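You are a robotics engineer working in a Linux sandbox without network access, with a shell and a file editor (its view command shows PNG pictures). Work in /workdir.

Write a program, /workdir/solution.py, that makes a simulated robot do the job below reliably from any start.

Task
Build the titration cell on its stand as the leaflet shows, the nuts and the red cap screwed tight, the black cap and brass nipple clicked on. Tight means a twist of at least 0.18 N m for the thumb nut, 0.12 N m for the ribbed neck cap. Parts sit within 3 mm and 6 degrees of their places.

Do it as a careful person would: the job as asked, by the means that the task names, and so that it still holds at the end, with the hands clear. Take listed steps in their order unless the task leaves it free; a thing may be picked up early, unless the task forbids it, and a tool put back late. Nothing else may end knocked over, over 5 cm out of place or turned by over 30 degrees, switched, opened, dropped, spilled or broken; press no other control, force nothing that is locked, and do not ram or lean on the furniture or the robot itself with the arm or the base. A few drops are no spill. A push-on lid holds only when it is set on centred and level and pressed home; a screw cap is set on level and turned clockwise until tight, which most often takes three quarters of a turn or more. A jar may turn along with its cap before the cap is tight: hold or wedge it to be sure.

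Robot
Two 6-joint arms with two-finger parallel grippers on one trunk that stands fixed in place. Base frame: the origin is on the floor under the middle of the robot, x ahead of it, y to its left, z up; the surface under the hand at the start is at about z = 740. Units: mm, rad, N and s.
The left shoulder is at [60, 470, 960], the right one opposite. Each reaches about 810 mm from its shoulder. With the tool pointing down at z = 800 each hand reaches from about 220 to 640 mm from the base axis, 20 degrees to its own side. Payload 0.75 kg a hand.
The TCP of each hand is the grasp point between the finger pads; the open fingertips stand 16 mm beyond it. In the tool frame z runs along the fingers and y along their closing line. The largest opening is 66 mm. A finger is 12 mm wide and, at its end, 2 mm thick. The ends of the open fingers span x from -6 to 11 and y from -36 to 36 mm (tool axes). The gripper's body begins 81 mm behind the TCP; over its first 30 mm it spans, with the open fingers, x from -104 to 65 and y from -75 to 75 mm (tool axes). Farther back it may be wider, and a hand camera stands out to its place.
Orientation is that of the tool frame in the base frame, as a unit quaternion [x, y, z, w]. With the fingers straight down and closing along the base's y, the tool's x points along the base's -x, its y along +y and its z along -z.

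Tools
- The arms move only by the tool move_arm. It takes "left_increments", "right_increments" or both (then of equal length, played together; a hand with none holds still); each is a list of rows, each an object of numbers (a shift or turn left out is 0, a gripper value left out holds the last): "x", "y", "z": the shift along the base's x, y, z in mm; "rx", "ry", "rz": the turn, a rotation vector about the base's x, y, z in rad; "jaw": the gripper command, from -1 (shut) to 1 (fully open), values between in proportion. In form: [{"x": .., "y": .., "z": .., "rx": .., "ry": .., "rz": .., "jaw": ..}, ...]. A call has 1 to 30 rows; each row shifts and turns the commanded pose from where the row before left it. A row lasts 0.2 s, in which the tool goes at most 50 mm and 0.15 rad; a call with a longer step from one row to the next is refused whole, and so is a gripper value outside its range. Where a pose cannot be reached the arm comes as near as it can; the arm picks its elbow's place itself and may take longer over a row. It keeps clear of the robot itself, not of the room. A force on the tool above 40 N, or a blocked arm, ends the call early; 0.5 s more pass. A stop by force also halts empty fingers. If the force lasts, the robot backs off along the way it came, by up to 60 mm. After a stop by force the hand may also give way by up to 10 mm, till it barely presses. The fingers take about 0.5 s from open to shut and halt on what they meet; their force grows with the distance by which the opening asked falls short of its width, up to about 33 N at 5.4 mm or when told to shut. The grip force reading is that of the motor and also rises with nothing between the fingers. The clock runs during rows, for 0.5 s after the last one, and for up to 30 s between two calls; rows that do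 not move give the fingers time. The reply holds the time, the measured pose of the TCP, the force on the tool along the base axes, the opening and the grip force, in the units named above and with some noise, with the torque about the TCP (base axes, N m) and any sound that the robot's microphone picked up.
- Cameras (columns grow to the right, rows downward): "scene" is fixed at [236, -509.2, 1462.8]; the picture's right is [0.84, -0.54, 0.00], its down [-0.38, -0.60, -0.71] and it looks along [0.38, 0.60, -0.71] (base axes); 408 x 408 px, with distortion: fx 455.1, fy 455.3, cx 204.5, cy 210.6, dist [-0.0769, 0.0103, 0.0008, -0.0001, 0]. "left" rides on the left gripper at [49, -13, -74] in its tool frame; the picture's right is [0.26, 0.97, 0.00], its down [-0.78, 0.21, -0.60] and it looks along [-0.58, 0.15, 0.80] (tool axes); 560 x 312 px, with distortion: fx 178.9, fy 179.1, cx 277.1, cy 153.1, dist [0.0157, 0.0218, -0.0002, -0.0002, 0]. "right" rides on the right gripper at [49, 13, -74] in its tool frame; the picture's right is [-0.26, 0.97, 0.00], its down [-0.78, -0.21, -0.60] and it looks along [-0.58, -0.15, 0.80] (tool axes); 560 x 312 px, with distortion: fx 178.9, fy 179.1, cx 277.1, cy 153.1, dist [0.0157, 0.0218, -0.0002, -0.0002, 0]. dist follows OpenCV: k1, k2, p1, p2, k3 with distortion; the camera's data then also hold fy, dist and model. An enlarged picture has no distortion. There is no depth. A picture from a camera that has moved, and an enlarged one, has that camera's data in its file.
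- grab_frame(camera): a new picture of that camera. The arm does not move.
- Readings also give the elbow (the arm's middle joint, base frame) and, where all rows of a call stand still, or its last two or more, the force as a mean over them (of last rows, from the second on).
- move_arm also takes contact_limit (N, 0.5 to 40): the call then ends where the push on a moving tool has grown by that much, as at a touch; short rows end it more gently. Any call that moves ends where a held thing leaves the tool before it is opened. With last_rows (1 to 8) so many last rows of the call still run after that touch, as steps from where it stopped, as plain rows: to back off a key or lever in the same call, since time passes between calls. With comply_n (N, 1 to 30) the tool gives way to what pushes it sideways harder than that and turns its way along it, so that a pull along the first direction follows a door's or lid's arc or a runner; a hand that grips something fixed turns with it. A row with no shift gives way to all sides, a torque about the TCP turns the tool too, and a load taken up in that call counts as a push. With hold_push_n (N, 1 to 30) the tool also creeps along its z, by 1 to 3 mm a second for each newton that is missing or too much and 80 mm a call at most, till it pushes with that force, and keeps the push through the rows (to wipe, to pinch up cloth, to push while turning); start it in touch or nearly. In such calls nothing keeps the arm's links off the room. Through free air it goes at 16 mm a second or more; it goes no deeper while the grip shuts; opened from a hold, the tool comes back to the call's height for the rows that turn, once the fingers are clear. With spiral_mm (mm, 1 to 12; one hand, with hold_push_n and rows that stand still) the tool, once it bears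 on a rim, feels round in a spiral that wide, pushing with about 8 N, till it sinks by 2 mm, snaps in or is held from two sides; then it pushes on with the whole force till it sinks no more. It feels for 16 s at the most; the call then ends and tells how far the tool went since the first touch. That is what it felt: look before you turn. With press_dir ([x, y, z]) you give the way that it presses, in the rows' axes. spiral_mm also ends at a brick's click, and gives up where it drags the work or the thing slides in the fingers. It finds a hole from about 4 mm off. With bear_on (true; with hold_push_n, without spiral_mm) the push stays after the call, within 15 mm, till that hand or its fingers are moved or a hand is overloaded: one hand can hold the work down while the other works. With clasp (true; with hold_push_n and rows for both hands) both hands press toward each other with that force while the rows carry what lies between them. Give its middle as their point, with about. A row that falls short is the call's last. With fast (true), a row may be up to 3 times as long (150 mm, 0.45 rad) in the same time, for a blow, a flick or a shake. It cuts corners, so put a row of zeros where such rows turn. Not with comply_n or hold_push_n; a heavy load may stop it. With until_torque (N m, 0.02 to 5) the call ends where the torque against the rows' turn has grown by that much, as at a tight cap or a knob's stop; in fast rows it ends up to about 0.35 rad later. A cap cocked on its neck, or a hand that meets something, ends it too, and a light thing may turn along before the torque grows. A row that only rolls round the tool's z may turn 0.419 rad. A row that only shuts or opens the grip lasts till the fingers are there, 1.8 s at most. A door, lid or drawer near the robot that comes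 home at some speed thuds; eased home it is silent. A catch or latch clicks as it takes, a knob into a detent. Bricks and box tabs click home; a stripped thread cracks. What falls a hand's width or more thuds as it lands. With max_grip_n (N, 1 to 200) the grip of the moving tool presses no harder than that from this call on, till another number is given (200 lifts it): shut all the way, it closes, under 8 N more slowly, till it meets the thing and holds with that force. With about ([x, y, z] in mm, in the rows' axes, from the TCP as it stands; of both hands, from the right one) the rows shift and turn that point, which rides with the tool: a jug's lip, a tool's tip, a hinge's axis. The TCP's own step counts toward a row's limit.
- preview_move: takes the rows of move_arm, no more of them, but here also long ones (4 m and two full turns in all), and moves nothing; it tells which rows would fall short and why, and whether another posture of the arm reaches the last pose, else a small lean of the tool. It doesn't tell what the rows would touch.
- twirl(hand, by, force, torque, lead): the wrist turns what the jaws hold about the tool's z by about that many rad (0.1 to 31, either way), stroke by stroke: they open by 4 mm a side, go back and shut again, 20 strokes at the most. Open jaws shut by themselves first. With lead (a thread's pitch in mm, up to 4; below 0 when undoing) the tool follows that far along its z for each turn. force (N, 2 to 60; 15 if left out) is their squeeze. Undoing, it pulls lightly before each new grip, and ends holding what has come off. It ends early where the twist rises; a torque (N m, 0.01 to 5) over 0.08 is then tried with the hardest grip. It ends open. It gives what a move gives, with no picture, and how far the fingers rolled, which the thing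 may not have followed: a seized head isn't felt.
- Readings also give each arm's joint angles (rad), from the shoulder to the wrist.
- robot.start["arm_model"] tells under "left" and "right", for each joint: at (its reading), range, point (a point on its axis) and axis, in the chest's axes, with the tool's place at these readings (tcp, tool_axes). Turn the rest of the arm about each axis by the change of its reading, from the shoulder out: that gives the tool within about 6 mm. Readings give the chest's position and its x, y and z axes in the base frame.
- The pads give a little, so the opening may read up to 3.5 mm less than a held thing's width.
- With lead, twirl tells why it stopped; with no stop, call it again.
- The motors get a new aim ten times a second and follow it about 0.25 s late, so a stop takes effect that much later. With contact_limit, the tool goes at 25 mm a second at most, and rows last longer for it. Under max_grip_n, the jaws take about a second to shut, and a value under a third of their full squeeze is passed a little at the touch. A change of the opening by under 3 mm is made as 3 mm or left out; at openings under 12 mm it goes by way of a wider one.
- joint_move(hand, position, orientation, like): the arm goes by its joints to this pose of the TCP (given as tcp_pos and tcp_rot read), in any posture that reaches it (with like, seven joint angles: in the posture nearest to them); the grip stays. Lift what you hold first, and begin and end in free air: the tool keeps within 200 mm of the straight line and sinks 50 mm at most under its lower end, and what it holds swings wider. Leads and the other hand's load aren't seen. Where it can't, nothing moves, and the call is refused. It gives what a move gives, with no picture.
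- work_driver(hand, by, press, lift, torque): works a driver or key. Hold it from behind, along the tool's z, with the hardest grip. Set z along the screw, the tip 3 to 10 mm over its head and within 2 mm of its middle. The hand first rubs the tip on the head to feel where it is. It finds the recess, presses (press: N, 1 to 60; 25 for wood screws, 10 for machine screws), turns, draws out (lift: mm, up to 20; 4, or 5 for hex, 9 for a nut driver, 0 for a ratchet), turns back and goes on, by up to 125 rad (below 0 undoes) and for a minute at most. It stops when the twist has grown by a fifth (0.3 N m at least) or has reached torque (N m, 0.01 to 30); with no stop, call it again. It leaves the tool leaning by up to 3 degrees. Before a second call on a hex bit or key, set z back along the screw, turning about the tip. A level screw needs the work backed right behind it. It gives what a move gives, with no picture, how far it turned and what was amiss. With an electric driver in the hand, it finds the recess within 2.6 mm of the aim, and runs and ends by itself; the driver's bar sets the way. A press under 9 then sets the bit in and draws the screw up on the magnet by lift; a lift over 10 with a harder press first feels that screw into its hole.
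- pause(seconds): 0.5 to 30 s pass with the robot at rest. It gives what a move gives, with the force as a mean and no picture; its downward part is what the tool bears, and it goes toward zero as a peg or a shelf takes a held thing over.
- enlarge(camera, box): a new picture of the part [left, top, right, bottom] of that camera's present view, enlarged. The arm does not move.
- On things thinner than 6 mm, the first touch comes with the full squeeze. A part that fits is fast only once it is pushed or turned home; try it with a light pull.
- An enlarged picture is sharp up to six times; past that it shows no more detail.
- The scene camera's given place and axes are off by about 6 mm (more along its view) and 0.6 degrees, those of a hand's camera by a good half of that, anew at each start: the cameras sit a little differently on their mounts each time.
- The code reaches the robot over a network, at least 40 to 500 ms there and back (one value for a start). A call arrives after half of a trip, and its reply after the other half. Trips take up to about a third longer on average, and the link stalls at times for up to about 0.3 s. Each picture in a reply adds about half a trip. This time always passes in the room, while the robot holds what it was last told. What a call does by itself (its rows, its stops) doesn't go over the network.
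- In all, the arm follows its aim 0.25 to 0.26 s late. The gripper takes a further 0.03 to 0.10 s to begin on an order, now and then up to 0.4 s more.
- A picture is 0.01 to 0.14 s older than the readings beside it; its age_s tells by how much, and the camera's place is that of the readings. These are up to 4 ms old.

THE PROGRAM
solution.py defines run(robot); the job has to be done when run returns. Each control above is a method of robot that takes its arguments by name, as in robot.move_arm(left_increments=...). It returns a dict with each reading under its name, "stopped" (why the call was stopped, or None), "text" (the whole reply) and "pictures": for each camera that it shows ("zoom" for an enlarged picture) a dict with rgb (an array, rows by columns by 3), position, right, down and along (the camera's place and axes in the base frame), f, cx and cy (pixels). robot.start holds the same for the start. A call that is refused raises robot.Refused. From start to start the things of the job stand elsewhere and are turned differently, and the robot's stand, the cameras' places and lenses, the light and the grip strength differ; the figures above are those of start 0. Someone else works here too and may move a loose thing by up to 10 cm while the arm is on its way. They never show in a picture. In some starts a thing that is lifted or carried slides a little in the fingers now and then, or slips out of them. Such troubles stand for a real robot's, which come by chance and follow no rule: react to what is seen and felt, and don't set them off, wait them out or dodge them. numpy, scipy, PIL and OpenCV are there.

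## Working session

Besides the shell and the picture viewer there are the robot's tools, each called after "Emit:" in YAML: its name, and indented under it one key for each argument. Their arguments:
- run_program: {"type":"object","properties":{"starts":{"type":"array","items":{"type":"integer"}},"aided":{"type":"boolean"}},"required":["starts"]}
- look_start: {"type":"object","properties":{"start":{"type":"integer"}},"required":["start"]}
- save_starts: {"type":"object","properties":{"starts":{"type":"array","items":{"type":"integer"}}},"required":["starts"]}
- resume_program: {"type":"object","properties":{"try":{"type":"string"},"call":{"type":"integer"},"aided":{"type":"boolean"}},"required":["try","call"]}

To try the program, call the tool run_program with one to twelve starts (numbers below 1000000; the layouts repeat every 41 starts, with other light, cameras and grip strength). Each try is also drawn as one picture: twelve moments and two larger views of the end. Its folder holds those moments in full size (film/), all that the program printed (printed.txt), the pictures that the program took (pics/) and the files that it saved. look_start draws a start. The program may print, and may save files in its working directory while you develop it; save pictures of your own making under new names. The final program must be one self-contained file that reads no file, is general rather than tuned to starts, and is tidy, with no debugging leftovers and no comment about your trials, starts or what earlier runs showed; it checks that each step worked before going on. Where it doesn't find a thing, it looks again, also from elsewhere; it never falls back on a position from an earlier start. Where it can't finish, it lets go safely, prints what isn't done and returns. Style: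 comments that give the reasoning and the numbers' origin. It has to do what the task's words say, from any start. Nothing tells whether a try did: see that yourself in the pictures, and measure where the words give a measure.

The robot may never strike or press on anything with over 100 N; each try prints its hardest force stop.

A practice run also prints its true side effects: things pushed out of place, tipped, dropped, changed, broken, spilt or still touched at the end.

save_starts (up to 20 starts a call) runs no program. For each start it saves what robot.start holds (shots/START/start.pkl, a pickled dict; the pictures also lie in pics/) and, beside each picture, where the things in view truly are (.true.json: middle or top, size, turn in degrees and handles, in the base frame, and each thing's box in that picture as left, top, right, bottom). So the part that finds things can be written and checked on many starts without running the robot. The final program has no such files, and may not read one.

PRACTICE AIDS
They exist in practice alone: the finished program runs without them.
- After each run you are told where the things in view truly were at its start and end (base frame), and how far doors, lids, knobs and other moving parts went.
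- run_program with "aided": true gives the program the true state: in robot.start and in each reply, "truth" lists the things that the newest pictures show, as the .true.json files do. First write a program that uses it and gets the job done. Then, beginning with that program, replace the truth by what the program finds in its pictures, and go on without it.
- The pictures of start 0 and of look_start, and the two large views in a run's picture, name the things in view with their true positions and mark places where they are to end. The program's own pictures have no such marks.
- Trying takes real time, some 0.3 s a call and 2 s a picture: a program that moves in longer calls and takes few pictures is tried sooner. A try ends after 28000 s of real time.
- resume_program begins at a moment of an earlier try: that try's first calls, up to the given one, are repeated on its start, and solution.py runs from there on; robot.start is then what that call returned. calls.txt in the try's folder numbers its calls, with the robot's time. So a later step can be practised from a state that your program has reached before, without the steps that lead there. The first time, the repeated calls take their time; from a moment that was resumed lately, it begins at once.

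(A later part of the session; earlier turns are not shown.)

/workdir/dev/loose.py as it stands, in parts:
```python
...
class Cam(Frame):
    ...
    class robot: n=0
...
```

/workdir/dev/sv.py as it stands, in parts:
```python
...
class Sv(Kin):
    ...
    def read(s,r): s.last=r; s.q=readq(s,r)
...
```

View /tmp/m.png

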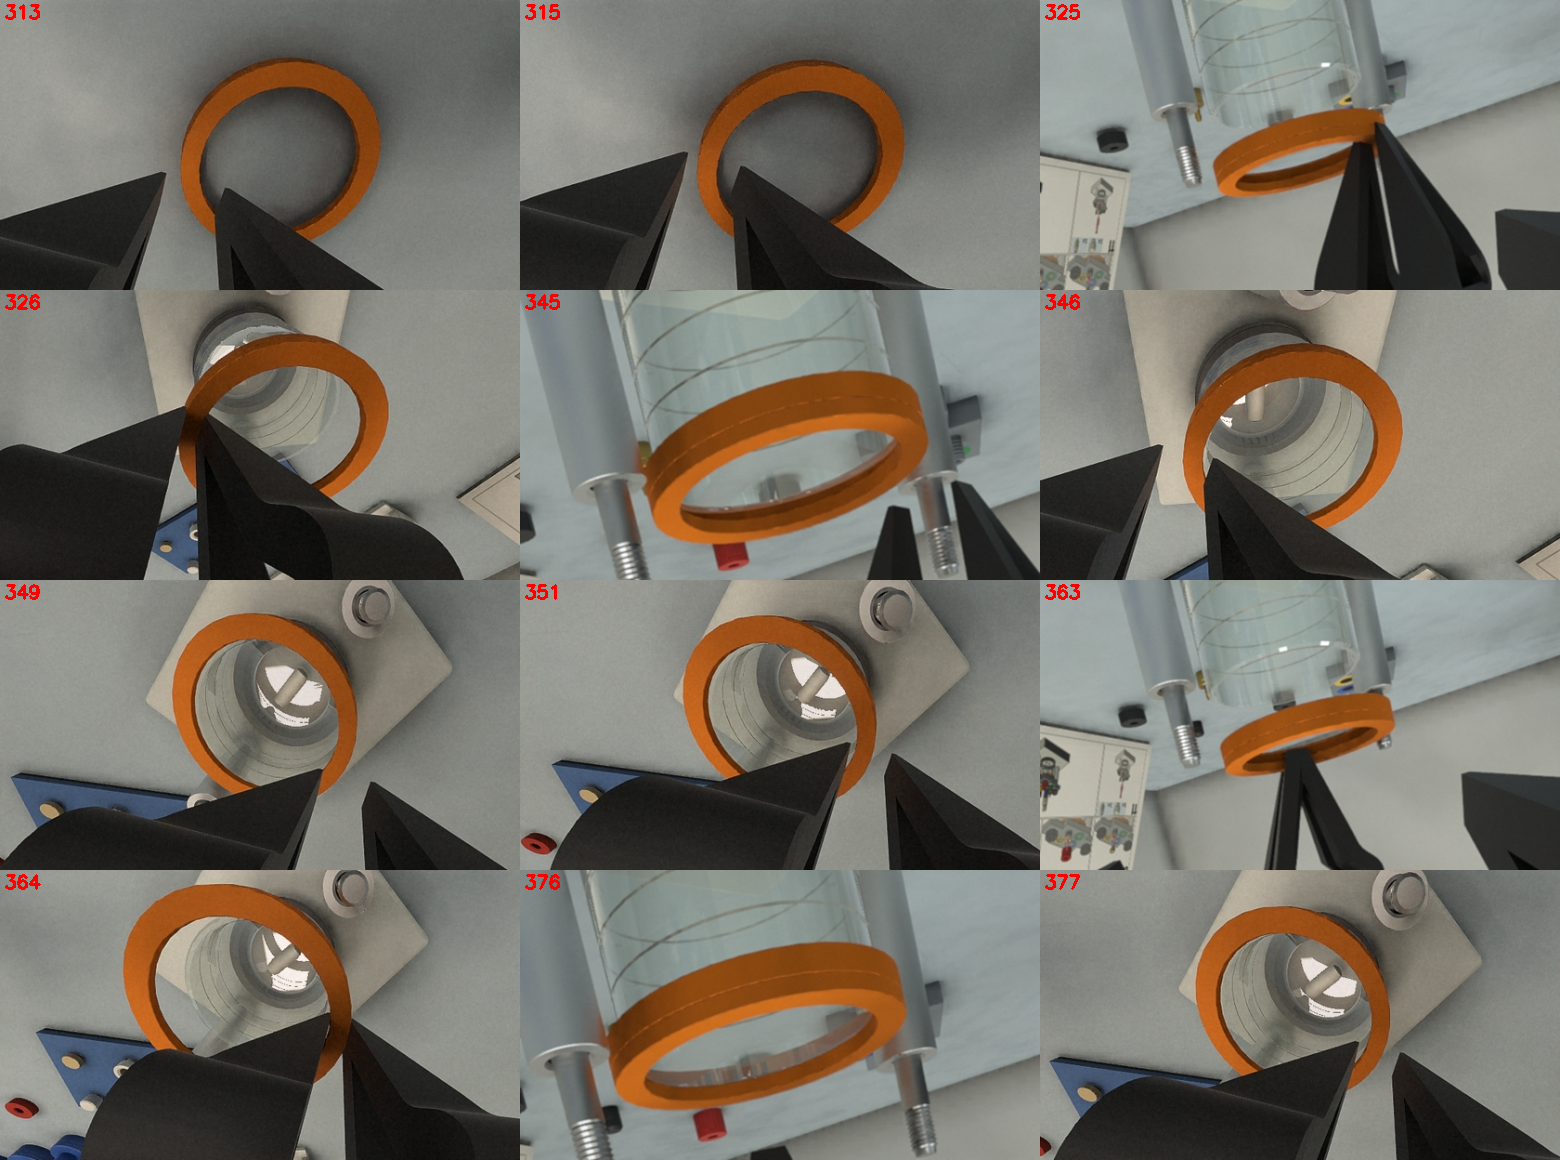

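```bash
cd /workdir && python3 - <<'E'
import glob,re
tot=0;multi=[]
for f in sorted(glob.glob('runs/0[6-9]*_*/printed.txt')):
    s=open(f).read()
    L=[l for l in s.splitlines() if 'grasped gasket' in l]
    S=[l for l in s.splitlines() if 'SEATED gasket' in l]
    if S and 'SEATED head' in s:
        tot+=1
        if len(S)>1: multi.append((f.split('/')[1],len(L),[x.split('SEATED gasket')[1][:34] for x in S]))
print(tot,len(multi))
for m in multi: print(m)
E
sed -n 1,164p src/90_job.py
```

```text
0 0


# ----------------------------------------------------------------------------
# The job.
# ----------------------------------------------------------------------------

class Job(Fitter):
    def __init__(self, robot):
        super().__init__(robot)
        self.to_do, self.flaws = [*POCKETS, *LOOSE, *HOLES], []

    # --- when something is amiss ---

    def confirm(self, thing):
        """Looks at the stand, the tray or the rack from above. If it is not where it was,
        its outline is sought as far as it may have been moved, which is 10 cm."""
        p, R = thing.p, thing.R
        family, middle = [t for t in self.family(thing) if t in self.things], thing.point(0, 0, thing.kind.top / 2)
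        thing.loosen([3, 3, 0, 0, 0, 0.03])
        for view in self.overlook(middle, thing.kind.radius + 15, tilt=0.45, distance=300):
            if self.fit(view, *family):
                return
        guesses = [(None, p, rz(angle) @ R) for angle in np.arange(-0.75, 0.8, 0.15)]
        for swung in (0, 0.6, -0.6):
            for view in self.overlook(middle, thing.kind.radius + 110, None, swung, 0.3, distance=360):
                if self.try_out(view, thing, guesses, [35, 35, 0.05, 0, 0, 0.05]):
                    return
        thing.put(None, p, R, lying_spread(thing.kind, R))
        self.find(thing)

    def stuck_in(self, thing, slot):
        """Looks whether a thing sits in a seat or a pocket, perhaps high, or cocked in
        its mouth. What one view suggests, the next has to bear out."""
        leans = [np.eye(3)] + [turn(size * rz(k * np.pi / 3)[0]) for size in (0.25, 0.5) for k in range(6)]
        base, at, entry, foot, last = slot.base, slot.at, slot.entry, thing.kind.foot * EZ, thing.pose()
        turned = rz(bearing(base.pose()[1].T @ last[1][:, 0]))
        guesses = ([(base, at + (entry - 4) * EZ + foot - W @ foot, W @ turned) for W in leans]
                   + [(base, at + height * EZ, turned) for height in np.arange(0, entry - 4, 6)])
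        middle = base.point(*at + (thing.kind.top + entry) / 2 * EZ)
        size, found = thing.body().size, False
        for swung, tilt in ((0, 0.8), (0.7, 0.5), (-0.7, 0.5), (0.3, 0.2)):
            for view in self.overlook(middle, size + 12, None, swung, tilt, distance=190 + size):
                if found and self.fit(view, thing, least=0.48):
                    return True
                found = self.try_out(view, thing, guesses, [1.5, 1.5, 3, 0.07, 0.07, 0])
        thing.put(None, *last, np.zeros(6))
        return False

    def recover(self, thing, seat):
        """Finds out how things stand after a hitch: whether the stand is still in its
        place, how the thing is held, or else where it has got to."""
        stand, holder = self.named["stand"], next((arm for arm in self.arms if thing.parent is arm and arm.held), None)
        for arm in self.arms:
            if arm is not holder:
                arm.let_go()
        if holder or thing is stand:
            self.confirm(stand)
            if holder and not self.refit(holder, thing):
                self.put_down(thing)
            return
        # What was let go near its pocket or its seat has most likely dropped into that.
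        last, rest = thing.pose(), [t for t in self.things if t is not thing]
        slots = [slot for slot in (thing.home, seat) if slot and norm((slot.pose()[0] - last[0])[:2]) < 40]
        if thing.parent in self.arms:
            self.things = rest
            thing.put(None, *last, np.zeros(6))
        self.confirm(stand)
        self.things = rest
        self.save("lost")
        for slot in slots:
            if slot is thing.home:
                self.confirm(slot.base)
            if thing.kind is STIR_BAR and slot is seat:
                # The cup's mouth is 62 mm wide, and its wall hides much of what lies in it.
                thing.put(seat.base, seat.at - seat.R[:, 2] * STIR_BAR.top / 2, seat.R, np.zeros(6))
            elif not self.stuck_in(thing, slot):
                continue
            self.things.append(thing)
            return
        self.find(thing, fallen=True)

    def persist(self, thing, seat, step):
        """Does a step until it tells that it has worked."""
        hitch = None
        for _ in range(8):
            try:
                if hitch:
                    self.recover(thing, seat)
                hitch = None
                if step():
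                    return
                self.log("AGAIN", thing.name)
            except Hitch as new:
                self.log("LOST", thing.name, new)
                hitch = new
        raise Trouble("the %s does not come right: %s" % (thing.name, hitch or "it is not as it should be"))

    # --- the stand's place ---

    def workplace(self, stand):
        """Screwing needs an upright hand, which cannot reach the middle of the bench.
        Returns the nearest place for the stand where it can, and what lies in the way."""
        home, R = stand.pose()
        screws = [R @ (*at, 190) for at in (*POSTS, NECK)]
        foot = STAND.skin[STAND.skin[:, 2] < 12][::2] @ R.T
        others = [(t, t.body()) for t in self.things if t.parent is None and t is not stand]

        places = []
        for x, y in itertools.product(range(360, 540, 10), range(0, 170, 10)):
            p = np.array([x, y, TABLE])
            cost = (sum(self.effort(p + at, 0).min() for at in screws)
                    + self.effort(p + 150 * EZ, 0.1).min()       # one hand reaches into the cup,
                    + self.effort(p + 200 * EZ, 0.6).max())      # and both reach the top of the cell
            places.append((cost + 0.02 * norm(p - home), p))
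        best = 100, None, None
        for cost, p in sorted(places, key=lambda place: place[0]):
            if cost < best[0]:
                swept = np.vstack([foot + at for at in np.linspace(home, p, 2 + int(norm(p - home) / 20))[1:]])
                near = [t for t, body in others if body.clearance(swept, 20) < 20]
                cost += sum(4 if t.name in LOOSE else np.inf for t in near)
                best = min(best, (cost, p, near), key=lambda place: place[0])
        self.log("workplace", best[0], home, best[1], [t.name for t in best[2] or ()])
        if best[1] is None:
            raise Trouble("there is no place for the stand within reach")
        return best[1:]

    def drag(self, stand, place):
        """Slides the stand by the wall of its ring, which is low enough not to tip it."""
        ways = []
        for arm, tilt in itertools.product(self.arms, self.TILTS):
            room = Room(self, arm, self.things, alone=True)
            for ease, hand in self.grasps(arm, stand, STAND.grip, tilt, 50):
                there = self.ease(room, compose((place, stand.R), hand), 10, 50)
                ways.append((min(ease, there) - 2 * tilt, arm, hand))
        _, arm, hand = max(ways, key=lambda way: way[0])
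        self.grasp(arm, stand, STAND.grip, hand)
        (goal, R), force = compose((place, stand.R), hand), 9
        # The stand's friction is 14 N or more, and a pull that is too strong would carry it too
        # far. So it goes in legs of 35 mm, and the pull grows whenever a leg falls short.
        while force < 30 and (short := (goal - arm.pose()[0]) * [1, 1, 0]) @ unit(place - stand.p) > 4:
            leg, way = min(norm(short), 35), unit(short)
            self.log("   drag", force, short, arm.force)
            lag = -self.steer(arm, (goal - short + leg * way, R), 6, learn=0, push=force * way) @ way
            if force > 17 and lag > leg - 1.5:
                break      # the arm is at its limit, and needs a new hold
            force += 3 * (lag > 4)
        arm.relax()
        arm.jaw(STAND.grip.width + 10)
        stand.put(None, np.r_[(arm.pose()[0] - stand.R @ hand[0])[:2], TABLE], stand.R, [4, 4, 0.05, 0, 0, 0.1])
        self.rise(arm, 50)
        self.confirm(stand)
        self.log("dragged", stand.p - place, bearing(stand.R[:, 0]) / DEG)

    def pull_near(self, stand):
        place, in_the_way = self.workplace(stand)
        track = [Body(STAND.solids, p, stand.R) for p in np.linspace(stand.p, place, 4)]
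        for thing in in_the_way:
            self.persist(thing, None, lambda: self.put_down(thing, track) or True)
        if norm(stand.p - place) > 12:
            self.drag(stand, place)
        return norm(stand.p - place) <= 12

    # --- the steps ---
```

```bash
cd /workdir && ls runs | awk -F_ '{print $1}' | uniq -c | awk '{printf "%s:%s ",$2,$1}'; echo; grep -l "SEATED gasket" runs/*/printed.txt | wc -l; grep -l "SEATED gasket" runs/*/*.txt | tail -3; ls runs/088_* -d | head -2; ls $(ls -d runs/088_* | head -1); cat dev/stub.py; cat dev/go.py | head -70; df -h /workdir | tail -1
```

```text
002:1 003:1 004:2 005:1 006:1 007:1 008:1 009:1 010:1 011:1 012:4 013:2 014:1 015:1 016:1 017:1 018:1 019:1 020:1 021:1 022:1 023:1 024:1 025:1 026:1 027:1 028:1 029:1 030:1 031:1 032:1 033:1 034:1 035:1 036:10 037:6 038:1 039:1 040:1 041:1 042:1 043:10 044:1 045:8 046:8 047:8 048:1 049:1 050:1 051:8 052:10 053:1 054:1 055:1 056:1 057:1 058:1 059:8 060:1 061:1 062:1 063:10 064:12 065:1 066:1 067:1 068:1 069:8 070:6 071:12 072:12 073:1 074:4 075:3 076:10 077:1 078:1 079:12 080:12 081:6 082:12 083:1 084:1 085:1 086:8 087:1 088:1 089:8 090:8 091:5 092:1 093:1 094:1 095:6 096:6 097:11 098:1 099:7 100:10 101:1 102:1 103:1 104:1 
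0
runs/089_start269/log.txt
runs/089_start271/log.txt
runs/089_start272/log.txt
runs/088_start258
calls.txt
film
film.png
fits
loads.txt
log.pkl
log.txt
pics
printed.txt
solution.py
state_cup.pkl
state_cup_over.pkl
state_lost.pkl
import sys; sys.path.insert(0,'/workdir/dev')
from go import *
def run(robot): go(robot)
from harness import *
import traceback,glob,re
class Rig(Dev,Job):
    stop=None
    def save(s,name):
        Dev.save(s,name.replace(' ','_'))
        if name==s.stop: raise KeyboardInterrupt
    def work(s):
        if not hasattr(s,'done'): s.done=[]
        if not hasattr(s,'to_do'): s.to_do=[n for n in [*POCKETS,*LOOSE,*HOLES] if n not in s.done]
        if not s.done:
            s.survey(); s.done.append('survey'); s.save('survey')
        stand=s.named['stand']
        if 'stand' not in s.done:
            s.persist(stand,None,lambda: s.pull_near(stand)); s.done.append('stand'); s.save('stand')
        for step in s.steps():
            if step[1] not in s.done:
                s.fit_part(*step); s.done.append(step[1]); s.save(step[1])
        s.withdraw()
def homes(g):
    for t in g.named.values():
        if isinstance(t.home,tuple): t.home=Seat(*t.home,6 if t.home[0].name=='tray' else -t.kind.foot)
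def resume(robot,run,name):
    d=glob.glob('/workdir/runs/%s'%run)[0]; n=int(re.findall(r'SAVED %s call (\d+)'%name,open(d+'/log.txt').read())[-1])
    g=restore(d+'/state_%s.pkl'%name,robot,n)
    kinds={'stand':STAND,'tray':TRAY,'rack':RACK,'leaflet':LEAFLET,**LOOSE,**{k:v[0] for k,v in {**POCKETS,**HOLES}.items()}}
    for k,t in g.named.items(): t.kind=kinds[k]; t.grip=t.kind.grip
    homes(g)
    return g
def go(robot,stop=None,state=None):
    if state: g=resume(robot,*state)
    else: g=Rig(Log(robot))
    g.stop=stop
    if not hasattr(g,'flaws'): g.flaws=[]
    try: g.work(); print('ALL DONE',g.flaws)
    except KeyboardInterrupt: print('stopped after',stop)
    except Exception as e:
        g.log('FAILED',traceback.format_exc()); g.save('failed'); print('FAILED after',g.done[-1:],repr(e)); g.withdraw()
    g.log('cpu',time.process_time())
    return g
/dev/vda        252G   25G   57G  30% /
```

```bash
cd /workdir && python3 - <<'E'
import glob,re
tot=0;multi=[]
for f in sorted(glob.glob('runs/0[6-9]*_*/log.txt')):
    s=open(f).read()
    L=[l for l in s.splitlines() if 'grasped gasket' in l]
    S=[l for l in s.splitlines() if 'SEATED gasket' in l]
    if S and 'SEATED head' in s:
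        tot+=1
        if len(S)>1: multi.append((f.split('/')[1],len(L),[x.split('SEATED gasket')[1][:34] for x in S]))
print(tot,len(multi))
for m in multi: print(m)
E
f=runs/089_start272/log.txt; awk '/SEATED bar/{p=1} p{print} /SEATED gasket/{if(p)exit}' $f | cut -c1-150
```

```text
83 10
('063_start93', 2, [' [-1.4  1.1  1.9] 5.30', ' [-1.4  1.1  1.9] 5.30', ' [-0.7  1.7  0.2] 0.11'])
('064_start135', 2, [' [ 1.3 -0.6  2. ] 3.85', ' [ 1.3 -0.6  2. ] 3.85', ' [0.  0.5 0.5] 0.09'])
('064_start87', 2, [' [-0.4  0.3  2.1] 3.30', ' [-0.4  0.3  2.1] 3.30', ' [0.3 0.4 0.5] 0.20'])
('064_start88', 2, [' [0.6 0.8 1.7] 3.89', ' [0.6 0.8 1.7] 3.89', ' [0.8 0.6 0.3] 0.09'])
('064_start98', 2, [' [-1.3  0.6  2. ] 4.19', ' [-1.3  0.6  2. ] 4.19', ' [ 0.8 -0.   0.3] 0.11'])
('071_start175', 2, [' [  3.8 -10.7   8. ] 4.43', ' [0.7 0.2 0.5] 0.16'])
('072_start178', 2, [' [0.2 0.2 2.3] 3.27', ' [0.2 0.2 2.3] 3.27', ' [-0.3 -0.4  0.6] 0.09'])
('080_start223', 2, [' [ 1.7 -3.9  1.2] 8.09', ' [-0.3  0.1  0.4] 0.08'])
('080_start227', 2, [' [0.9 1.5 2. ] 3.89', ' [0.9 1.5 2. ] 3.89', ' [-0.4  0.4  0.4] 0.08'])
('082_start248', 4, [' [1.5 0.5 2.4] 4.23', ' [1.5 0.5 2.4] 4.23', ' [ 0.8 -1.   2.4] 3.61', ' [ 0.8 -1.   2.4] 3.61', ' [-0.6 -0.8 -0.1] 0.14'])
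350 SEATED bar True [1.9 0.4 0. ] 1.22
350 SAVED stir_bar call 350
350 plan gasket (10, 'left', 0)
353.449 left gasket 0.64 [202] d [0.4 0.7 0.4] [ 0. -0.  0.] 0.21s
355.450 left gasket 0.63 [199] d [-0.2  0.1  0.3] [ 0. -0.  0.] 0.11s
356    sink 12.0 [-0.1 -0.5 -0.1] [ 0.9 -0.6  1.3]
357    sink 7.0 [-1.   0.2 -0.7] [-0.9 -0.5  1.9]
358    sink 3.0 [ 0.9  0.1 -0.2] [-3.   2.3  1.7]
361 grasped gasket 5.90 7.20 [-0.9  1.  -0.3] [ 1.3 -1.   5.4]
362 lifted 5.90 [ 0.   0.2 -3.7]
362 plan gasket (12, 'left', 0)
363 INJECT row 3 of 13
364 LOST gasket it slipped out of the left hand
367.451 left stand 0.67 0.67 0.65 0.51 [311  75  63  40] d [ 0.6 -0.4 -0.3] [-0.  -0.  -0.1] 0.76s
367 SAVED lost call 367
369.452 left gasket 0.35 [193] d [-2.3  2.  -5.6] [-2.  -2.1 -0. ] 0.13s
369.453 left gasket 0.32 [203] d [-2.5 -0.4 -5.6] [-2.9  2.1 -0. ] 0.07s
369.454 left gasket 0.32 [184] d [-0.9  0.7 -7.2] [-0.8  4.4 -0. ] 0.06s
369.455 left gasket 0.34 [178] d [-1.3  2.1 -7.3] [3.8 0.8 0. ] 0.06s
369.456 left gasket 0.36 [194] d [-1.5  2.2 -6.2] [-4.7  0.4  0. ] 0.08s
369.457 left gasket 0.36 [198] d [  0.8   3.1 -12.4] [-1.3 -1.3  0. ] 0.08s
369.458 left gasket 0.32 [203] d [ 0.6  3.5 -9.9] [-3.6 -2.6  0. ] 0.08s
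369.459 left gasket 0.33 [208] d [-2.7  1.9 -8. ] [-2.4  0.1 -0. ] 0.07s
369.460 left gasket 0.36 [179] d [ -3.   -0.6 -12. ] [-1.1  2.2 -0. ] 0.06s
369.461 left gasket 0.36 [174] d [  0.5   2.6 -10.5] [1.2 0.5 0. ] 0.06s
369.462 left gasket 0.34 [199] d [-0.1  2.5 -6.5] [-0.4  2.2  0. ] 0.07s
369.463 left gasket 0.31 [211] d [ 0.1  1.5 -3.4] [-4.  -2.1  0. ] 0.08s
369.464 left gasket 0.27 [219] d [ 3.  -0.8  3.7] [2.7 1.1 0. ] 0.07s
369.465 left gasket 0.37 [188] d [ 1.2  3.5 -7.8] [ 2.8 -0.7  0. ] 0.08s
369.466 left gasket 0.34 [193] d [-1.5  1.8 -5.5] [-3.3 -0.1 -0. ] 0.07s
369.467 left gasket 0.37 [190] d [-1.6  0.8 -1. ] [-2.4 -2.6 -0. ] 0.09s
371.468 left gasket 0.43 [196] d [-3.9 -0.2 -1.7] [ 2.1 -0.6 -0. ] 0.11s
371.469 left gasket 0.42 [190] d [-2.6  1.1 -4.6] [-1.6 -2.9 -0. ] 0.07s
371.470 left gasket 0.45 [187] d [-2.3  0.5 -5.5] [ 0.2  1.  -0. ] 0.08s
371.471 left gasket 0.40 [195] d [-3.8 -0.1 -3. ] [-0.1  0.3 -0. ] 0.06s
371.472 left gasket 0.40 [194] d [-1.3  1.3 -3.2] [ 0.4 -1.5  0. ] 0.06s
371.473 left gasket 0.38 [199] d [-1.8 -1.  -2.3] [ 0.4 -2.6 -0. ] 0.06s
371.474 left gasket 0.40 [192] d [-3.9  2.5 -4.2] [5.1 0.1 0. ] 0.05s
371.475 left gasket 0.39 [192] d [-4.  -0.  -3.9] [ 1.5 -2.8 -0. ] 0.05s
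371.476 left gasket 0.38 [189] d [-2.7  2.7 -7.4] [-3.3 -0.  -0. ] 0.11s
371.477 left gasket 0.39 [191] d [-1.2  1.  -6. ] [ 3.2 -0.2  0. ] 0.12s
371.478 left gasket 0.35 [209] d [-1.5  0.1 -1.2] [-0.9 -3.6 -0. ] 0.09s
371.479 left gasket 0.35 [211] d [-1.6 -1.  -2.4] [-1.1 -3.7 -0. ] 0.09s
371.480 left gasket 0.41 [203] d [-3.1  0.6 -5.7] [-0.2 -1.4 -0. ] 0.07s
371.481 left gasket 0.40 [191] d [-1.9  0.2  0.3] [ 0.  -3.1 -0. ] 0.08s
371.482 left gasket 0.42 [196] d [-3.7 -0.1 -1.6] [ 0.8 -0.7 -0. ] 0.12s
371.483 left gasket 0.46 [187] d [-2.3  0.4 -5.6] [ 0.4  0.6 -0. ] 0.16s
373.484 left gasket 0.32 [192] d [-0.8  1.7 -5.3] [-4.6  1.5 -0. ] 0.10s
373.485 left gasket 0.31 [212] d [ 0.4  0.5 -3.5] [ 9.1 -0.2  0. ] 0.07s
373.486 left gasket 0.29 [189] d [ 2.4  2.7 -9.4] [ 0.8 -2.7  0. ] 0.06s
373.487 left gasket 0.31 [184] d [-0.2  2.3 -5.8] [2.7 3.1 0. ] 0.07s
373.488 left gasket 0.31 [193] d [ 0.7  1.7 -4.8] [ 3.3 -0.5  0. ] 0.07s
373.489 left gasket 0.31 [203] d [ 0.9  0.7 -5. ] [-6.1 -0.9  0. ] 0.07s
373.490 left gasket 0.30 [209] d [ 1.3  4.2 -7.6] [-0.9  0.5  0. ] 0.07s
373.491 left gasket 0.29 [207] d [-2.   1.4 -5. ] [-3.7  4.3 -0. ] 0.07s
373.492 left gasket 0.31 [181] d [-2.4  1.4 -7.7] [ 0.6  2.9 -0. ] 0.06s
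373.493 left gasket 0.37 [170] d [ 0.3  2.1 -9.9] [-2.3  0.2  0. ] 0.06s
373.494 left gasket 0.32 [183] d [ 0.7  2.3 -8. ] [0.6 0.2 0. ] 0.06s
373.495 left gasket 0.28 [213] d [ 0.5  1.5 -4.8] [-2.7 -3.8  0. ] 0.07s
373.496 left gasket 0.30 [211] d [-0.7  2.5 -7.5] [ 1.  -2.2 -0. ] 0.07s
373.497 left gasket 0.36 [199] d [-1.1  1.7 -6.8] [ 7.3 -0.1 -0. ] 0.05s
373.498 left gasket 0.32 [192] d [-0.8  1.5 -5. ] [-4.7  1.5 -0. ] 0.06s
373.499 left gasket 0.37 [170] d [ 0.3  2.1 -9.9] [-2.3  0.2  0. ] 0.08s
375.500 left gasket 0.41 [192] d [-2.   0.3 -4.8] [ 0.  -0.5 -0. ] 0.08s
375.501 left gasket 0.39 [191] d [-1.3 -0.8 -4.6] [ 3.9 -0.6 -0. ] 0.08s
375.502 left gasket 0.45 [190] d [-2.8  2.1 -1.9] [ 0.9  1.6 -0. ] 0.06s
375.503 left gasket 0.39 [190] d [-0.   1.  -4.7] [ 0.5 -0.9  0. ] 0.06s
375.504 left gasket 0.40 [192] d [-0.4  0.8 -4.1] [3.2 0.3 0. ] 0.06s
375.505 left gasket 0.37 [203] d [-0.   0.4 -1.8] [ 0.7 -1.4  0. ] 0.07s
375.506 left gasket 0.38 [197] d [-2.   0.3  0.1] [-1.1  3.1 -0. ] 0.06s
375.507 left gasket 0.42 [190] d [-0.8 -1.7 -7.9] [-2.5 -2.7 -0. ] 0.06s
375.508 left gasket 0.43 [182] d [-0.7  0.5 -3.7] [-2.7  0.  -0. ] 0.06s
375.509 left gasket 0.40 [191] d [-0.1 -0.2 -4.8] [ 3.7 -1.6  0. ] 0.05s
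375.510 left gasket 0.38 [207] d [-3.3  0.8 -4.2] [-2.2 -1.6 -0. ] 0.07s
375.511 left gasket 0.38 [209] d [-3.3  0.8 -6.5] [-1.4 -0.2 -0. ] 0.07s
375.512 left gasket 0.35 [208] d [-1.  -0.1 -2.6] [-3.4  0.2 -0. ] 0.07s
375.513 left gasket 0.41 [189] d [-1.1 -0.2 -0.9] [-1.9 -1.9 -0. ] 0.06s
375.514 left gasket 0.41 [192] d [-2.   0.4 -4.5] [-0.5 -1.  -0. ] 0.06s
375.515 left gasket 0.45 [190] d [-2.8  2.1 -1.9] [ 0.9  1.6 -0. ] 0.08s
375 find gasket 0.00 None
377.516 left gasket 0.33 [182] d [ 2.  -1.3 -0. ] [-0.1  0.1 -0. ] 0.03s
377    settle gasket 0.31 0.02 [423.4 154.1 743.9]
377.517 left gasket 0.61 [119] d [ 1.4 -2.8  0.3] [-0.1 -0.1 -0. ] 0.03s
377    settle gasket 0.57 0.03 [423.3 154.2 746.3]
377.518 left gasket 0.26 [183] d [ 0.2 -2.8 -0.2] [ 0.1 -0.1 -1.2] 0.04s
377   blob gasket 0.10 0 False 0.56 [423.3 154.2 746. ] 0.00
377.519 left gasket 0.42 [176] d [ 2.1 -1.4  0.5] [ 4.6 -6.9  0.5] 0.04s
377    settle gasket 0.38 0.01 [421.4 154.1 750.8]
377.520 left gasket 0.42 [173] d [ 2.8 -1.5 -1.5] [ 5.2 -6.5  0.6] 0.03s
377    settle gasket 0.38 0.02 [422.1 154.1 748.8]
377.521 left gasket 0.41 [175] d [ 1.4 -1.5  2. ] [  3.6 -14.4   0.8] 0.04s
377    settle gasket 0.38 0.01 [420.9 154.1 752.4]
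377.522 left gasket 0.41 [178] d [ 1.8 -1.5  1.1] [  5.3 -11.5   0.8] 0.04s
377    settle gasket 0.37 0.01 [421.2 154.1 751.5]
377.523 left gasket 0.42 [180] d [ 2.7 -0.6  1. ] [ 5.7 -9.1  0.7] 0.04s
377    settle gasket 0.38 0.01 [421.3 154.1 751.3]
377.524 left gasket 0.41 [175] d [ 2.3 -2.5 -1.9] [ 3.3 -4.1  0.3] 0.07s
377    settle gasket 0.37 0.02 [422.3 153.9 748.4]
377   blob gasket 0.10 0 True 0.56 [423.3 154.2 746. ] 0.00
379.525 left gasket 0.65 [246] d [ 0.4 -0.2  0.1] [-0.  -0.1 -0. ] 0.05s
379    settle gasket 0.65 0.00 [423.7 153.9 746.1]
379.526 left gasket 0.31 [378] d [-0.7 -0.3  0. ] [ 0.1  0.2 -0. ] 0.04s
379    settle gasket 0.31 0.00 [423.7 153.9 743.9]
379.527 left gasket 0.65 [246] d [-4.7 -2.   0.1] [-0.  -0.1  0. ] 0.04s
379    settle gasket 0.65 0.00 [423.7 153.9 746.1]
379.528 left gasket 0.21 [416] d [1.  0.6 0.6] [0.4 0.7 0.9] 0.05s
379   blob gasket 0.13 0 False 0.65 [423.7 153.9 746. ] 0.00
379   near gasket 0.65 [423.7 153.9 746. ]
379 find gasket 0.65 [423.7 153.9 746. ]
381.529 left gasket 0.65 [261] d [-0.   0.1 -0. ] [-0. -0.  0.] 0.22s
381 plan gasket (10, 'left', 0)
383.530 left gasket 0.63 [187] d [-0.4 -0.5  0.1] [-0. -0.  0.] 0.12s
385.531 left gasket 0.63 [179] d [0.  0.1 0.1] [-0. -0.  0.] 0.11s
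386    sink 12.0 [ 0.7 -0.3  0.9] [-3.4  2.8  1.7]
387    sink 7.0 [ 1.1 -0.6  0. ] [-4.2  2.4  0.7]
388    sink 3.0 [-0.  -0.2 -0.3] [-0.2 -0.4  0.3]
390 grasped gasket 5.60 7.20 [-0.5  1.  -0.3] [ 1.7 -1.   5.6]
391 lifted 5.60 [-0.7  0.4 -2.3]
391 plan gasket (12, 'left', 0)
396.532 right cup 0.64 0.63 [217  86] d [-0.3  0.9 -0.2] [ 0.1 -0.   0.3] 0.23s
396.533 right gasket 0.60 [240] d [-0.7  1.2  0.3] [-0.2  0.7 -0. ] 0.13s
397.534 left cup 0.71 0.64 [119 219] d [-0.2  0.   0.4] [0. 0. 0.] 0.39s
397.535 left gasket 0.63 [159] d [0.2 0.1 0.1] [ 0.  0. -0.] 0.10s
397 SAVED gasket_over call 397
398    sink 10.0 [0.6 0.6 1.7] [ 0.8 -1.6  1.5]
399    sink 6.5 [ 0.4  0.  -2. ] [-2.3  3.5 -0.4]
400    sink 3.5 [-0.4 -0.1  0.1] [ 6.  -7.4  0.1]
401    lower 12.0 10.2 [-0.9  0.3 -1.9] [-2.8  3.   0.5]
402    lower 8.2 8.7 [ 1.5 -1.3  0.7] [ 4.9 -5.8 -0.9]
403    lower 6.2 8.6 [ 1.3 -1.2  2.4] [ 5.3 -6.4 -0.4]
404    lower 4.2 4.6 [ 0.5 -0.9  0.4] [-3.4  3.8  1.5]
405    lower 2.2 0.9 [ 0.5  0.3 -1.2] [-1.1  0.3  2.2]
406    lower -1.1 1.1 [0.6 0.5 2.2] [ 5.4 -7.2 -0.5]
407    lower -3.1 1.2 [ 0.6 -1.   4.4] [-4.9  7.6  2.1]
408    lower -5.1 1.5 [ 2.6 -1.5  6.7] [-5.4  8.   3.2]
409    lower -7.1 0.6 [ 2.9 -0.1  7.8] [-0.8  2.9 13.2]
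412.536 right gasket 0.63 0.72 0.68 [382 204 110] d [ 0.6 -0.7  0.5] [ 0.   0.  -0.1] 0.80s
413.537 left gasket 0.65 0.70 0.62 [178 128 244] d [ 0.2 -0.2 -0.1] [ 0. -0. -0.] 0.28s
413 SEATED gasket [ 0.8 -0.   0.2] 0.10
```

```bash
cd /workdir && for r in 063_start93 064_start135 064_start87 072_start178 080_start227 082_start248; do echo "== $r"; awk '/SEATED bar/{p=1} p{print} /SEATED head/{if(p)exit}' runs/$r/log.txt | awk '/plan head/{exit} {print}' | grep -E "SEATED|grasped|lifted|lower" | awk '/lower/{last=$0; next} {if(last)print last; last=""; print}' | cut -c1-100; done; grep -n "class Grip" -A32 src/20_parts.py
```

```text
== 063_start93
260 SEATED bar [-0.7  1.1  7.5] 0.75
272 grasped gasket 6.10 7.20 [-0.2  0.6 -0.1] [-6.2  3.2  1.2]
273 lifted 6.10 [-0.8  1.2 -3.2]
286    lower 1.4 3.7 [-0.2  1.1  2.4] [ 2.4 -1.3  8.1]
290 SEATED gasket [-1.4  1.1  1.9] 5.30
290 SEATED gasket [-1.4  1.1  1.9] 5.30
301 grasped gasket 6.10 7.20 [-0.5  0.4 -2. ] [ 1.6 -1.6  2. ]
302 lifted 6.10 [-0.3  0.1 -3.9]
316    lower -3.5 0.3 [ 1.1 -1.1  3.8] [ 0.5 -1.3  9.5]
320 SEATED gasket [-0.7  1.7  0.2] 0.11
== 064_start135
282 SEATED bar [0.2 0.5 7.5] -1.42
292 grasped gasket 6.80 7.20 [0.2 0.9 0.3] [1.5 0.1 5.7]
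293 lifted 6.80 [ 0.1  0.  -3.1]
310    lower -3.8 2.6 [ 1.7 -1.1  6.5] [ 0.7  0.4 11. ]
314 SEATED gasket [ 1.3 -0.6  2. ] 3.85
314 SEATED gasket [ 1.3 -0.6  2. ] 3.85
324 grasped gasket 6.80 7.20 [0.2 0.3 0.1] [-0.8  1.6  2.3]
325 lifted 6.80 [ 0.2  0.7 -2.9]
338    lower 2.5 4.3 [ 0.3 -0.4  1.9] [ 1.  -2.5 10.5]
342 SEATED gasket [0.  0.5 0.5] 0.09
== 064_start87
269 SEATED bar [0.3 0.1 7.5] -0.84
280 grasped gasket 5.90 7.20 [ 0.7 -0.  -0.8] [-3.8  2.3  0.8]
281 lifted 5.90 [-0.5  0.4 -2.2]
294    lower 3.3 4.3 [0.1 0.4 1. ] [-0.1  0.2  5.1]
298 SEATED gasket [-0.4  0.3  2.1] 3.30
298 SEATED gasket [-0.4  0.3  2.1] 3.30
309 grasped gasket 7.00 7.20 [-0.7 -0.2 -0.4] [ 0.9 -0.7  2.1]
310 lifted 7.00 [ 0.2  0.5 -3.4]
323    lower 2.3 4.1 [-0.3 -0.9  1.9] [ 0.  -2.4  9.2]
327 SEATED gasket [0.3 0.4 0.5] 0.20
== 072_start178
286 SEATED bar True [-1.   0.6  0. ] 0.48
297 grasped gasket 6.40 7.20 [ 0.3  0.1 -0.7] [ 0.8 -0.1  2.7]
298 lifted 6.40 [ 0.1  0.7 -3.3]
314    lower 0.0 2.7 [ 0.9 -0.7  2.7] [ 1.4 -0.1  7.2]
318 SEATED gasket [0.2 0.2 2.3] 3.27
318 SEATED gasket [0.2 0.2 2.3] 3.27
328 grasped gasket 6.10 7.20 [-0.4  0.3 -1.7] [-1.6  2.3  1. ]
329 lifted 5.80 [-0.3  0.1 -2.5]
344    lower -0.0 3.1 [-0.8 -0.9  3.3] [ 0.7 -2.3 13.5]
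348 SEATED gasket [-0.3 -0.4  0.6] 0.09
== 080_start227
281 SEATED bar True [-0.2 -0.3  0. ] 0.01
292 grasped gasket 6.70 7.20 [-0.2  0.6 -0.1] [-2.   1.6  1.7]
293 lifted 6.70 [ 0.5  0.6 -3.3]
310    lower -3.7 1.9 [ 2.1 -0.9  5.7] [0.1 0.4 8.5]
314 SEATED gasket [0.9 1.5 2. ] 3.89
314 SEATED gasket [0.9 1.5 2. ] 3.89
324 grasped gasket 6.50 7.20 [ 0.7 -0.4  0.3] [-3.1  4.4 -0.3]
325 lifted 6.50 [ 0.5  0.6 -2.6]
341    lower -0.8 1.8 [ 1.1 -0.3  2.5] [-0.5  0.1  8.4]
345 SEATED gasket [-0.4  0.4  0.4] 0.08
== 082_start248
283 SEATED bar True [-1.2 -0.   0. ] -0.62
294 grasped gasket 6.30 7.20 [ 0.6 -0.9 -0.9] [-2.2  1.1  1.9]
295 lifted 6.30 [-0.9  0.2 -3.6]
312    lower -2.1 1.7 [ 0.9 -0.9  3.9] [0.7 0.2 6.7]
316 SEATED gasket [1.5 0.5 2.4] 4.23
316 SEATED gasket [1.5 0.5 2.4] 4.23
327 grasped gasket 5.90 7.20 [ 0.3  0.3 -0.7] [-1.1  0.9  2.1]
328 lifted 5.90 [ 0.3 -0.6 -3.8]
345    lower -2.2 2.0 [ 0.3 -1.7  4.3] [-0.3  0.3 13.4]
349 SEATED gasket [ 0.8 -1.   2.4] 3.61
349 SEATED gasket [ 0.8 -1.   2.4] 3.61
361 grasped gasket 6.50 7.20 [-0.6 -0.6  0.2] [ 2.  -1.9 -0.1]
362 lifted 6.50 [ 0.4 -0.1 -3.1]
378    lower -0.3 2.9 [ 1.2 -0.3  3.3] [1.2 0.8 8.7]
388 SEATED gasket [-0.6 -0.8 -0.1] 0.14
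27:class Grip:
28-    """Where the fingers take a thing.
29-
30-    band: the heights between which they may hold it.  width: its thickness there.
31-    at: the upright line that they close on.  wall: or the radius of a wall round
32-    that line.  end: 1 if they can only come from its top, -1 if from its bottom or side.
33-    """
34-
35-    def __init__(self, band, width, at=(0, 0), wall=0.0, end=0):
36-        self.band, self.width, self.at, self.wall, self.end = band, width, at, wall, end
37-
38-    def places(self, R):
39-        """For a hand turned so in the thing's axes, where it has the middle of its
40-        pads (x = 3.5) on the line and their lowest corner at the foot of the band.
41-        The tips go well past the line; short of it they squeeze a round thing out."""
42-        low, high = self.band
43-        middle, past, cos, sin = (low + min(high, low + 16)) / 2, 8, -R[2, 2], norm(R[:2, 2])
44-        if self.end * cos < -0.05 or (self.wall and abs(cos) < 0.6):
45-            return []      # the rest of the thing is in a finger's way
46-        if cos > 0.5:
47-            past = max((middle - low - 5 * sin) / cos, 4.5)
48-            middle = low + 5 * sin + past * cos
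49-        return [[*self.at, middle] - R @ [3.5, y, 16 - past] for y in {self.wall, -self.wall}]
50-
51-
52-class Kind:
53-    """What is alike in all things of one sort.
54-
55-    colour: what catches the eye on it, if anything does.  patch: the middle and
56-    radius of that, if it is not the whole.  keyed: its turn about z matters.
57-    bold: how strong its edges are against those of most things.  spare: a grip
58-    for when it has fallen so that no hand gets to the first one.
59-    """
```

```bash
cd /workdir && python3 - <<'E'
import glob,re,numpy as np
R=[]
for f in sorted(glob.glob('runs/0[6-9]*_*/log.txt')):
    L=open(f).read().splitlines()
    idx=[i for i,l in enumerate(L) if 'SEATED gasket' in l]
    if not idx: continue
    i=idx[0]; low=[l for l in L[:i] if ' lower ' in l]
    if not low: continue
    v=[float(x) for x in re.findall(r'-?\d+\.?\d*',low[-1].split('lower')[1])]
    s=[float(x) for x in re.findall(r'-?\d+\.?\d*',L[i].split('gasket')[1])]
    pl=[l for l in L[:i] if 'plan gasket' in l]
    R.append((v[1],v[-1],s[2],s[3],f.split('/')[1],pl[-1].split('gasket')[1][:20] if pl else ''))
R.sort()
print(' '.join('%.1f%s'%(r[0],'*' if r[3]>2 else '') for r in R))
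for r in R:
    if r[3]>2: print(r)
E
```

```text
-4.2 -0.2* 0.0 0.1 0.5 0.5 0.6 0.7 0.7 0.7 0.7 0.8 0.9 0.9 1.0 1.0 1.1 1.2 1.2 1.3 1.3 1.3 1.4 1.4 1.4 1.5 1.6 1.6 1.6 1.6 1.7* 1.7 1.8 1.9 1.9* 1.9 2.0 2.0 2.1 2.1 2.2 2.2 2.2 2.2 2.3* 2.3 2.3 2.4 2.4 2.4 2.5 2.5 2.6 2.6* 2.7 2.7* 2.8 2.8 2.9* 2.9 3.0 3.0 3.0 3.1 3.1 3.1 3.2 3.5 3.6 3.6 3.6 3.6 3.7* 3.8 3.8* 4.1 4.2 4.2 4.3* 4.5 4.6 4.7 4.8 4.9
(-0.2, 6.6, 8.0, 4.43, '071_start175', " (12, 'left', 0)")
(1.7, 6.7, 2.4, 4.23, '082_start248', " (11, 'left', 0)")
(1.9, 8.5, 2.0, 3.89, '080_start227', " (12, 'left', 0)")
(2.3, 8.3, 1.2, 8.09, '080_start223', " (12, 'left', 0)")
(2.6, 11.0, 2.0, 3.85, '064_start135', " (11, 'left', 0)")
(2.7, 7.2, 2.3, 3.27, '072_start178', " (11, 'left', 0)")
(2.9, 8.1, 1.7, 3.89, '064_start88', " (11, 'left', 0)")
(3.7, 8.1, 1.9, 5.3, '063_start93', " (11, 'left', 0)")
(3.8, 11.8, 2.0, 4.19, '064_start98', " (11, 'left', 0)")
(4.3, 5.1, 2.1, 3.3, '064_start87', " (10, 'left', 0)")
```

```bash
cd /workdir && cat > solution.py <<'E'
def run(robot):
    robot.grab_frame(camera="scene")
E
for r in 063_start93 064_start135 064_start87 072_start178 080_start227 082_start248 064_start88 064_start98; do grep "SEATED gasket" runs/$r/log.txt | tail -1 | cut -c1-20; done; sed -n 319,322p runs/063_start93/calls.txt
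```

```text
320 SEATED gasket [-
342 SEATED gasket [0
327 SEATED gasket [0
348 SEATED gasket [-
345 SEATED gasket [-
388 SEATED gasket [-
337 SEATED gasket [0
329 SEATED gasket [ 
319 511.6 s enlarge
320 512.2 s enlarge
321 518.0 s move_arm
322 520.0 s move_arm
```

Emit:
resume_program:
  try: "082_start248"
  call: 389

```text
start 248: the program ran to its end; ended at 607 s after 1 calls; force stops 0; side effects: none; picture: runs/105_start248/film.png
truly, at the start (base frame, mm): cell stand middle [524.0, 77.0, 813.0], turned -78.0 degrees; cell cup middle [625.0, 241.0, 777.0], turned -68.0 degrees; cell gasket middle [369.0, 151.0, 745.0], turned -77.0 degrees; cell head middle [458.0, 390.0, 754.0], turned -64.0 degrees; spacer middle [443.0, -90.0, 784.0], turned -63.0 degrees; spacer middle [468.0, -139.0, 784.0], turned -63.0 degrees; small stir bar middle [493.0, -188.0, 756.0], turned -63.0 degrees; joint sleeve middle [394.0, -115.0, 754.0], turned -63.0 degrees; joint sleeve middle [419.0, -164.0, 754.0], turned -63.0 degrees; joint sleeve middle [444.0, -213.0, 754.0], turned -63.0 degrees; septum plug middle [469.0, -262.0, 751.0], turned -63.0 degrees; generator electrode middle [638.0, -130.0, 806.0], turned -75.0 degrees; indicator electrode middle [663.0, -227.0, 810.0], turned -75.0 degrees; gas inlet middle [626.0, -82.0, 807.0], turned -75.0 degrees; bead tube middle [651.0, -179.0, 848.0], turned -75.0 degrees; vent stopper middle [518.0, -237.0, 754.0], turned -63.0 degrees
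truly, at the end (base frame, mm): cell stand middle [401.0, 107.0, 813.0], turned -81.0 degrees; cell cup middle [401.0, 107.0, 817.0], turned -121.0 degrees; cell gasket middle [400.0, 107.0, 854.0], turned -81.0 degrees; cell head middle [458.0, 390.0, 754.0], turned -64.0 degrees; spacer middle [392.0, 161.0, 820.0], turned -12.0 degrees; spacer middle [410.0, 53.0, 820.0], turned -20.0 degrees; joint sleeve middle [394.0, -116.0, 754.0], turned -63.0 degrees; joint sleeve middle [419.0, -165.0, 754.0], turned -63.0 degrees; joint sleeve middle [444.0, -214.0, 754.0], turned -63.0 degrees; septum plug middle [468.0, -263.0, 751.0], turned -63.0 degrees; generator electrode middle [638.0, -130.0, 806.0], turned -75.0 degrees; indicator electrode middle [663.0, -227.0, 810.0], turned -75.0 degrees; gas inlet middle [626.0, -82.0, 807.0], turned -75.0 degrees; bead tube middle [651.0, -179.0, 848.0], turned -75.0 degrees; vent stopper middle [517.0, -238.0, 754.0], turned -63.0 degrees; thumb nut middle [555.0, 349.0, 748.0], turned -71.0 degrees
```

Emit:
resume_program:
  try: "080_start227"
  call: 346

```text
start 227: the program ran to its end; ended at 548 s after 1 calls; force stops 0; side effects: none; picture: runs/106_start227/film.png
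truly, at the start (base frame, mm): cell stand middle [449.0, 61.0, 813.0], turned -95.0 degrees; cell cup middle [640.0, 166.0, 777.0], turned -98.0 degrees; cell gasket middle [417.0, 233.0, 745.0], turned -58.0 degrees; cell head middle [439.0, 380.0, 754.0], turned -108.0 degrees; spacer middle [499.0, -70.0, 784.0], turned -76.0 degrees; spacer middle [512.0, -123.0, 784.0], turned -76.0 degrees; small stir bar middle [525.0, -177.0, 756.0], turned -76.0 degrees; joint sleeve middle [446.0, -83.0, 754.0], turned -76.0 degrees; joint sleeve middle [459.0, -136.0, 754.0], turned -76.0 degrees; joint sleeve middle [472.0, -190.0, 754.0], turned -76.0 degrees; septum plug middle [485.0, -243.0, 751.0], turned -76.0 degrees; generator electrode middle [638.0, -58.0, 806.0], turned -74.0 degrees; indicator electrode middle [665.0, -155.0, 810.0], turned -74.0 degrees; gas inlet middle [624.0, -10.0, 807.0], turned -74.0 degrees; bead tube middle [651.0, -107.0, 848.0], turned -74.0 degrees; vent stopper middle [538.0, -230.0, 754.0], turned -76.0 degrees
truly, at the end (base frame, mm): cell stand middle [412.0, 91.0, 813.0], turned -108.0 degrees; cell cup middle [413.0, 92.0, 817.0], turned 154.0 degrees; cell gasket middle [412.0, 91.0, 854.0], turned -63.0 degrees; cell head middle [439.0, 380.0, 754.0], turned -108.0 degrees; spacer middle [430.0, 143.0, 820.0], turned -106.0 degrees; spacer middle [396.0, 39.0, 820.0], turned -81.0 degrees; small stir bar middle [412.0, 92.0, 788.0], turned 161.0 degrees; joint sleeve middle [445.0, -83.0, 754.0], turned -77.0 degrees; joint sleeve middle [458.0, -137.0, 754.0], turned -77.0 degrees; joint sleeve middle [470.0, -190.0, 754.0], turned -77.0 degrees; septum plug middle [482.0, -244.0, 751.0], turned -77.0 degrees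; generator electrode middle [638.0, -58.0, 806.0], turned -74.0 degrees; indicator electrode middle [665.0, -155.0, 810.0], turned -74.0 degrees; gas inlet middle [624.0, -10.0, 807.0], turned -74.0 degrees; bead tube middle [651.0, -107.0, 848.0], turned -74.0 degrees; vent stopper middle [536.0, -231.0, 754.0], turned -77.0 degrees
```

Emit:
resume_program:
  try: "072_start178"
  call: 349

```text
start 178: the program ran to its end; ended at 658 s after 1 calls; force stops 0; side effects: none; picture: runs/107_start178/film.png
truly, at the start (base frame, mm): cell stand middle [472.0, 69.0, 813.0], turned -114.0 degrees; cell cup middle [653.0, 122.0, 777.0], turned -54.0 degrees; cell gasket middle [474.0, 234.0, 745.0], turned -83.0 degrees; cell head middle [422.0, 389.0, 754.0], turned -111.0 degrees; spacer middle [551.0, -109.0, 784.0], turned -90.0 degrees; spacer middle [552.0, -164.0, 784.0], turned -90.0 degrees; joint sleeve middle [496.0, -109.0, 754.0], turned -90.0 degrees; joint sleeve middle [497.0, -164.0, 754.0], turned -90.0 degrees; joint sleeve middle [497.0, -219.0, 754.0], turned -90.0 degrees; septum plug middle [497.0, -274.0, 751.0], turned -90.0 degrees; generator electrode middle [651.0, -110.0, 806.0], turned -83.0 degrees; indicator electrode middle [664.0, -209.0, 810.0], turned -83.0 degrees; gas inlet middle [645.0, -60.0, 807.0], turned -83.0 degrees; bead tube middle [657.0, -159.0, 848.0], turned -83.0 degrees; vent stopper middle [552.0, -274.0, 754.0], turned -90.0 degrees; thumb nut middle [664.0, 272.0, 748.0], turned -121.0 degrees
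truly, at the end (base frame, mm): cell stand middle [416.0, 96.0, 813.0], turned -118.0 degrees; cell cup middle [416.0, 96.0, 817.0], turned -95.0 degrees; cell gasket middle [416.0, 96.0, 854.0], turned -113.0 degrees; cell head middle [422.0, 389.0, 754.0], turned -111.0 degrees; spacer middle [441.0, 145.0, 820.0], turned -39.0 degrees; spacer middle [390.0, 48.0, 820.0], turned -52.0 degrees; joint sleeve middle [495.0, -108.0, 754.0], turned -90.0 degrees; joint sleeve middle [496.0, -163.0, 754.0], turned -90.0 degrees; joint sleeve middle [496.0, -218.0, 754.0], turned -90.0 degrees; septum plug middle [496.0, -273.0, 751.0], turned -90.0 degrees; generator electrode middle [651.0, -110.0, 806.0], turned -83.0 degrees; indicator electrode middle [664.0, -209.0, 810.0], turned -83.0 degrees; gas inlet middle [645.0, -60.0, 807.0], turned -83.0 degrees; bead tube middle [657.0, -159.0, 848.0], turned -83.0 degrees; vent stopper middle [551.0, -273.0, 754.0], turned -90.0 degrees; thumb nut middle [664.0, 272.0, 748.0], turned -121.0 degrees
```

Emit:
resume_program:
  try: "063_start93"
  call: 321

```text
start 93: the program ran to its end; ended at 518 s after 1 calls; force stops 0; side effects: none; picture: runs/108_start93/film.png
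truly, at the start (base frame, mm): cell stand middle [497.0, 56.0, 813.0], turned -99.0 degrees; cell cup middle [644.0, 266.0, 777.0], turned -92.0 degrees; cell gasket middle [504.0, 211.0, 745.0], turned -91.0 degrees; cell head middle [350.0, 315.0, 754.0], turned -84.0 degrees; spacer middle [428.0, -89.0, 784.0], turned -64.0 degrees; spacer middle [452.0, -139.0, 784.0], turned -64.0 degrees; small stir bar middle [477.0, -188.0, 756.0], turned -64.0 degrees; joint sleeve middle [379.0, -114.0, 754.0], turned -64.0 degrees; joint sleeve middle [403.0, -163.0, 754.0], turned -64.0 degrees; joint sleeve middle [427.0, -212.0, 754.0], turned -64.0 degrees; septum plug middle [452.0, -262.0, 751.0], turned -64.0 degrees; generator electrode middle [659.0, -172.0, 806.0], turned -96.0 degrees; indicator electrode middle [649.0, -271.0, 810.0], turned -96.0 degrees; gas inlet middle [664.0, -122.0, 807.0], turned -96.0 degrees; bead tube middle [654.0, -222.0, 848.0], turned -96.0 degrees; vent stopper middle [501.0, -237.0, 754.0], turned -64.0 degrees
truly, at the end (base frame, mm): cell stand middle [404.0, 92.0, 813.0], turned -100.0 degrees; cell cup middle [404.0, 93.0, 817.0], turned -77.0 degrees; cell gasket middle [405.0, 94.0, 854.0], turned -101.0 degrees; cell head middle [350.0, 315.0, 754.0], turned -84.0 degrees; spacer middle [414.0, 146.0, 820.0], turned -12.0 degrees; spacer middle [395.0, 38.0, 820.0], turned -35.0 degrees; joint sleeve middle [378.0, -113.0, 754.0], turned -63.0 degrees; joint sleeve middle [403.0, -162.0, 754.0], turned -63.0 degrees; joint sleeve middle [428.0, -211.0, 754.0], turned -63.0 degrees; septum plug middle [452.0, -260.0, 751.0], turned -63.0 degrees; generator electrode middle [659.0, -172.0, 806.0], turned -96.0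 degrees; indicator electrode middle [649.0, -271.0, 810.0], turned -96.0 degrees; gas inlet middle [664.0, -122.0, 807.0], turned -96.0 degrees; bead tube middle [654.0, -222.0, 848.0], turned -96.0 degrees; vent stopper middle [502.0, -236.0, 754.0], turned -63.0 degrees; thumb nut middle [571.0, 328.0, 748.0], turned -63.0 degrees
```

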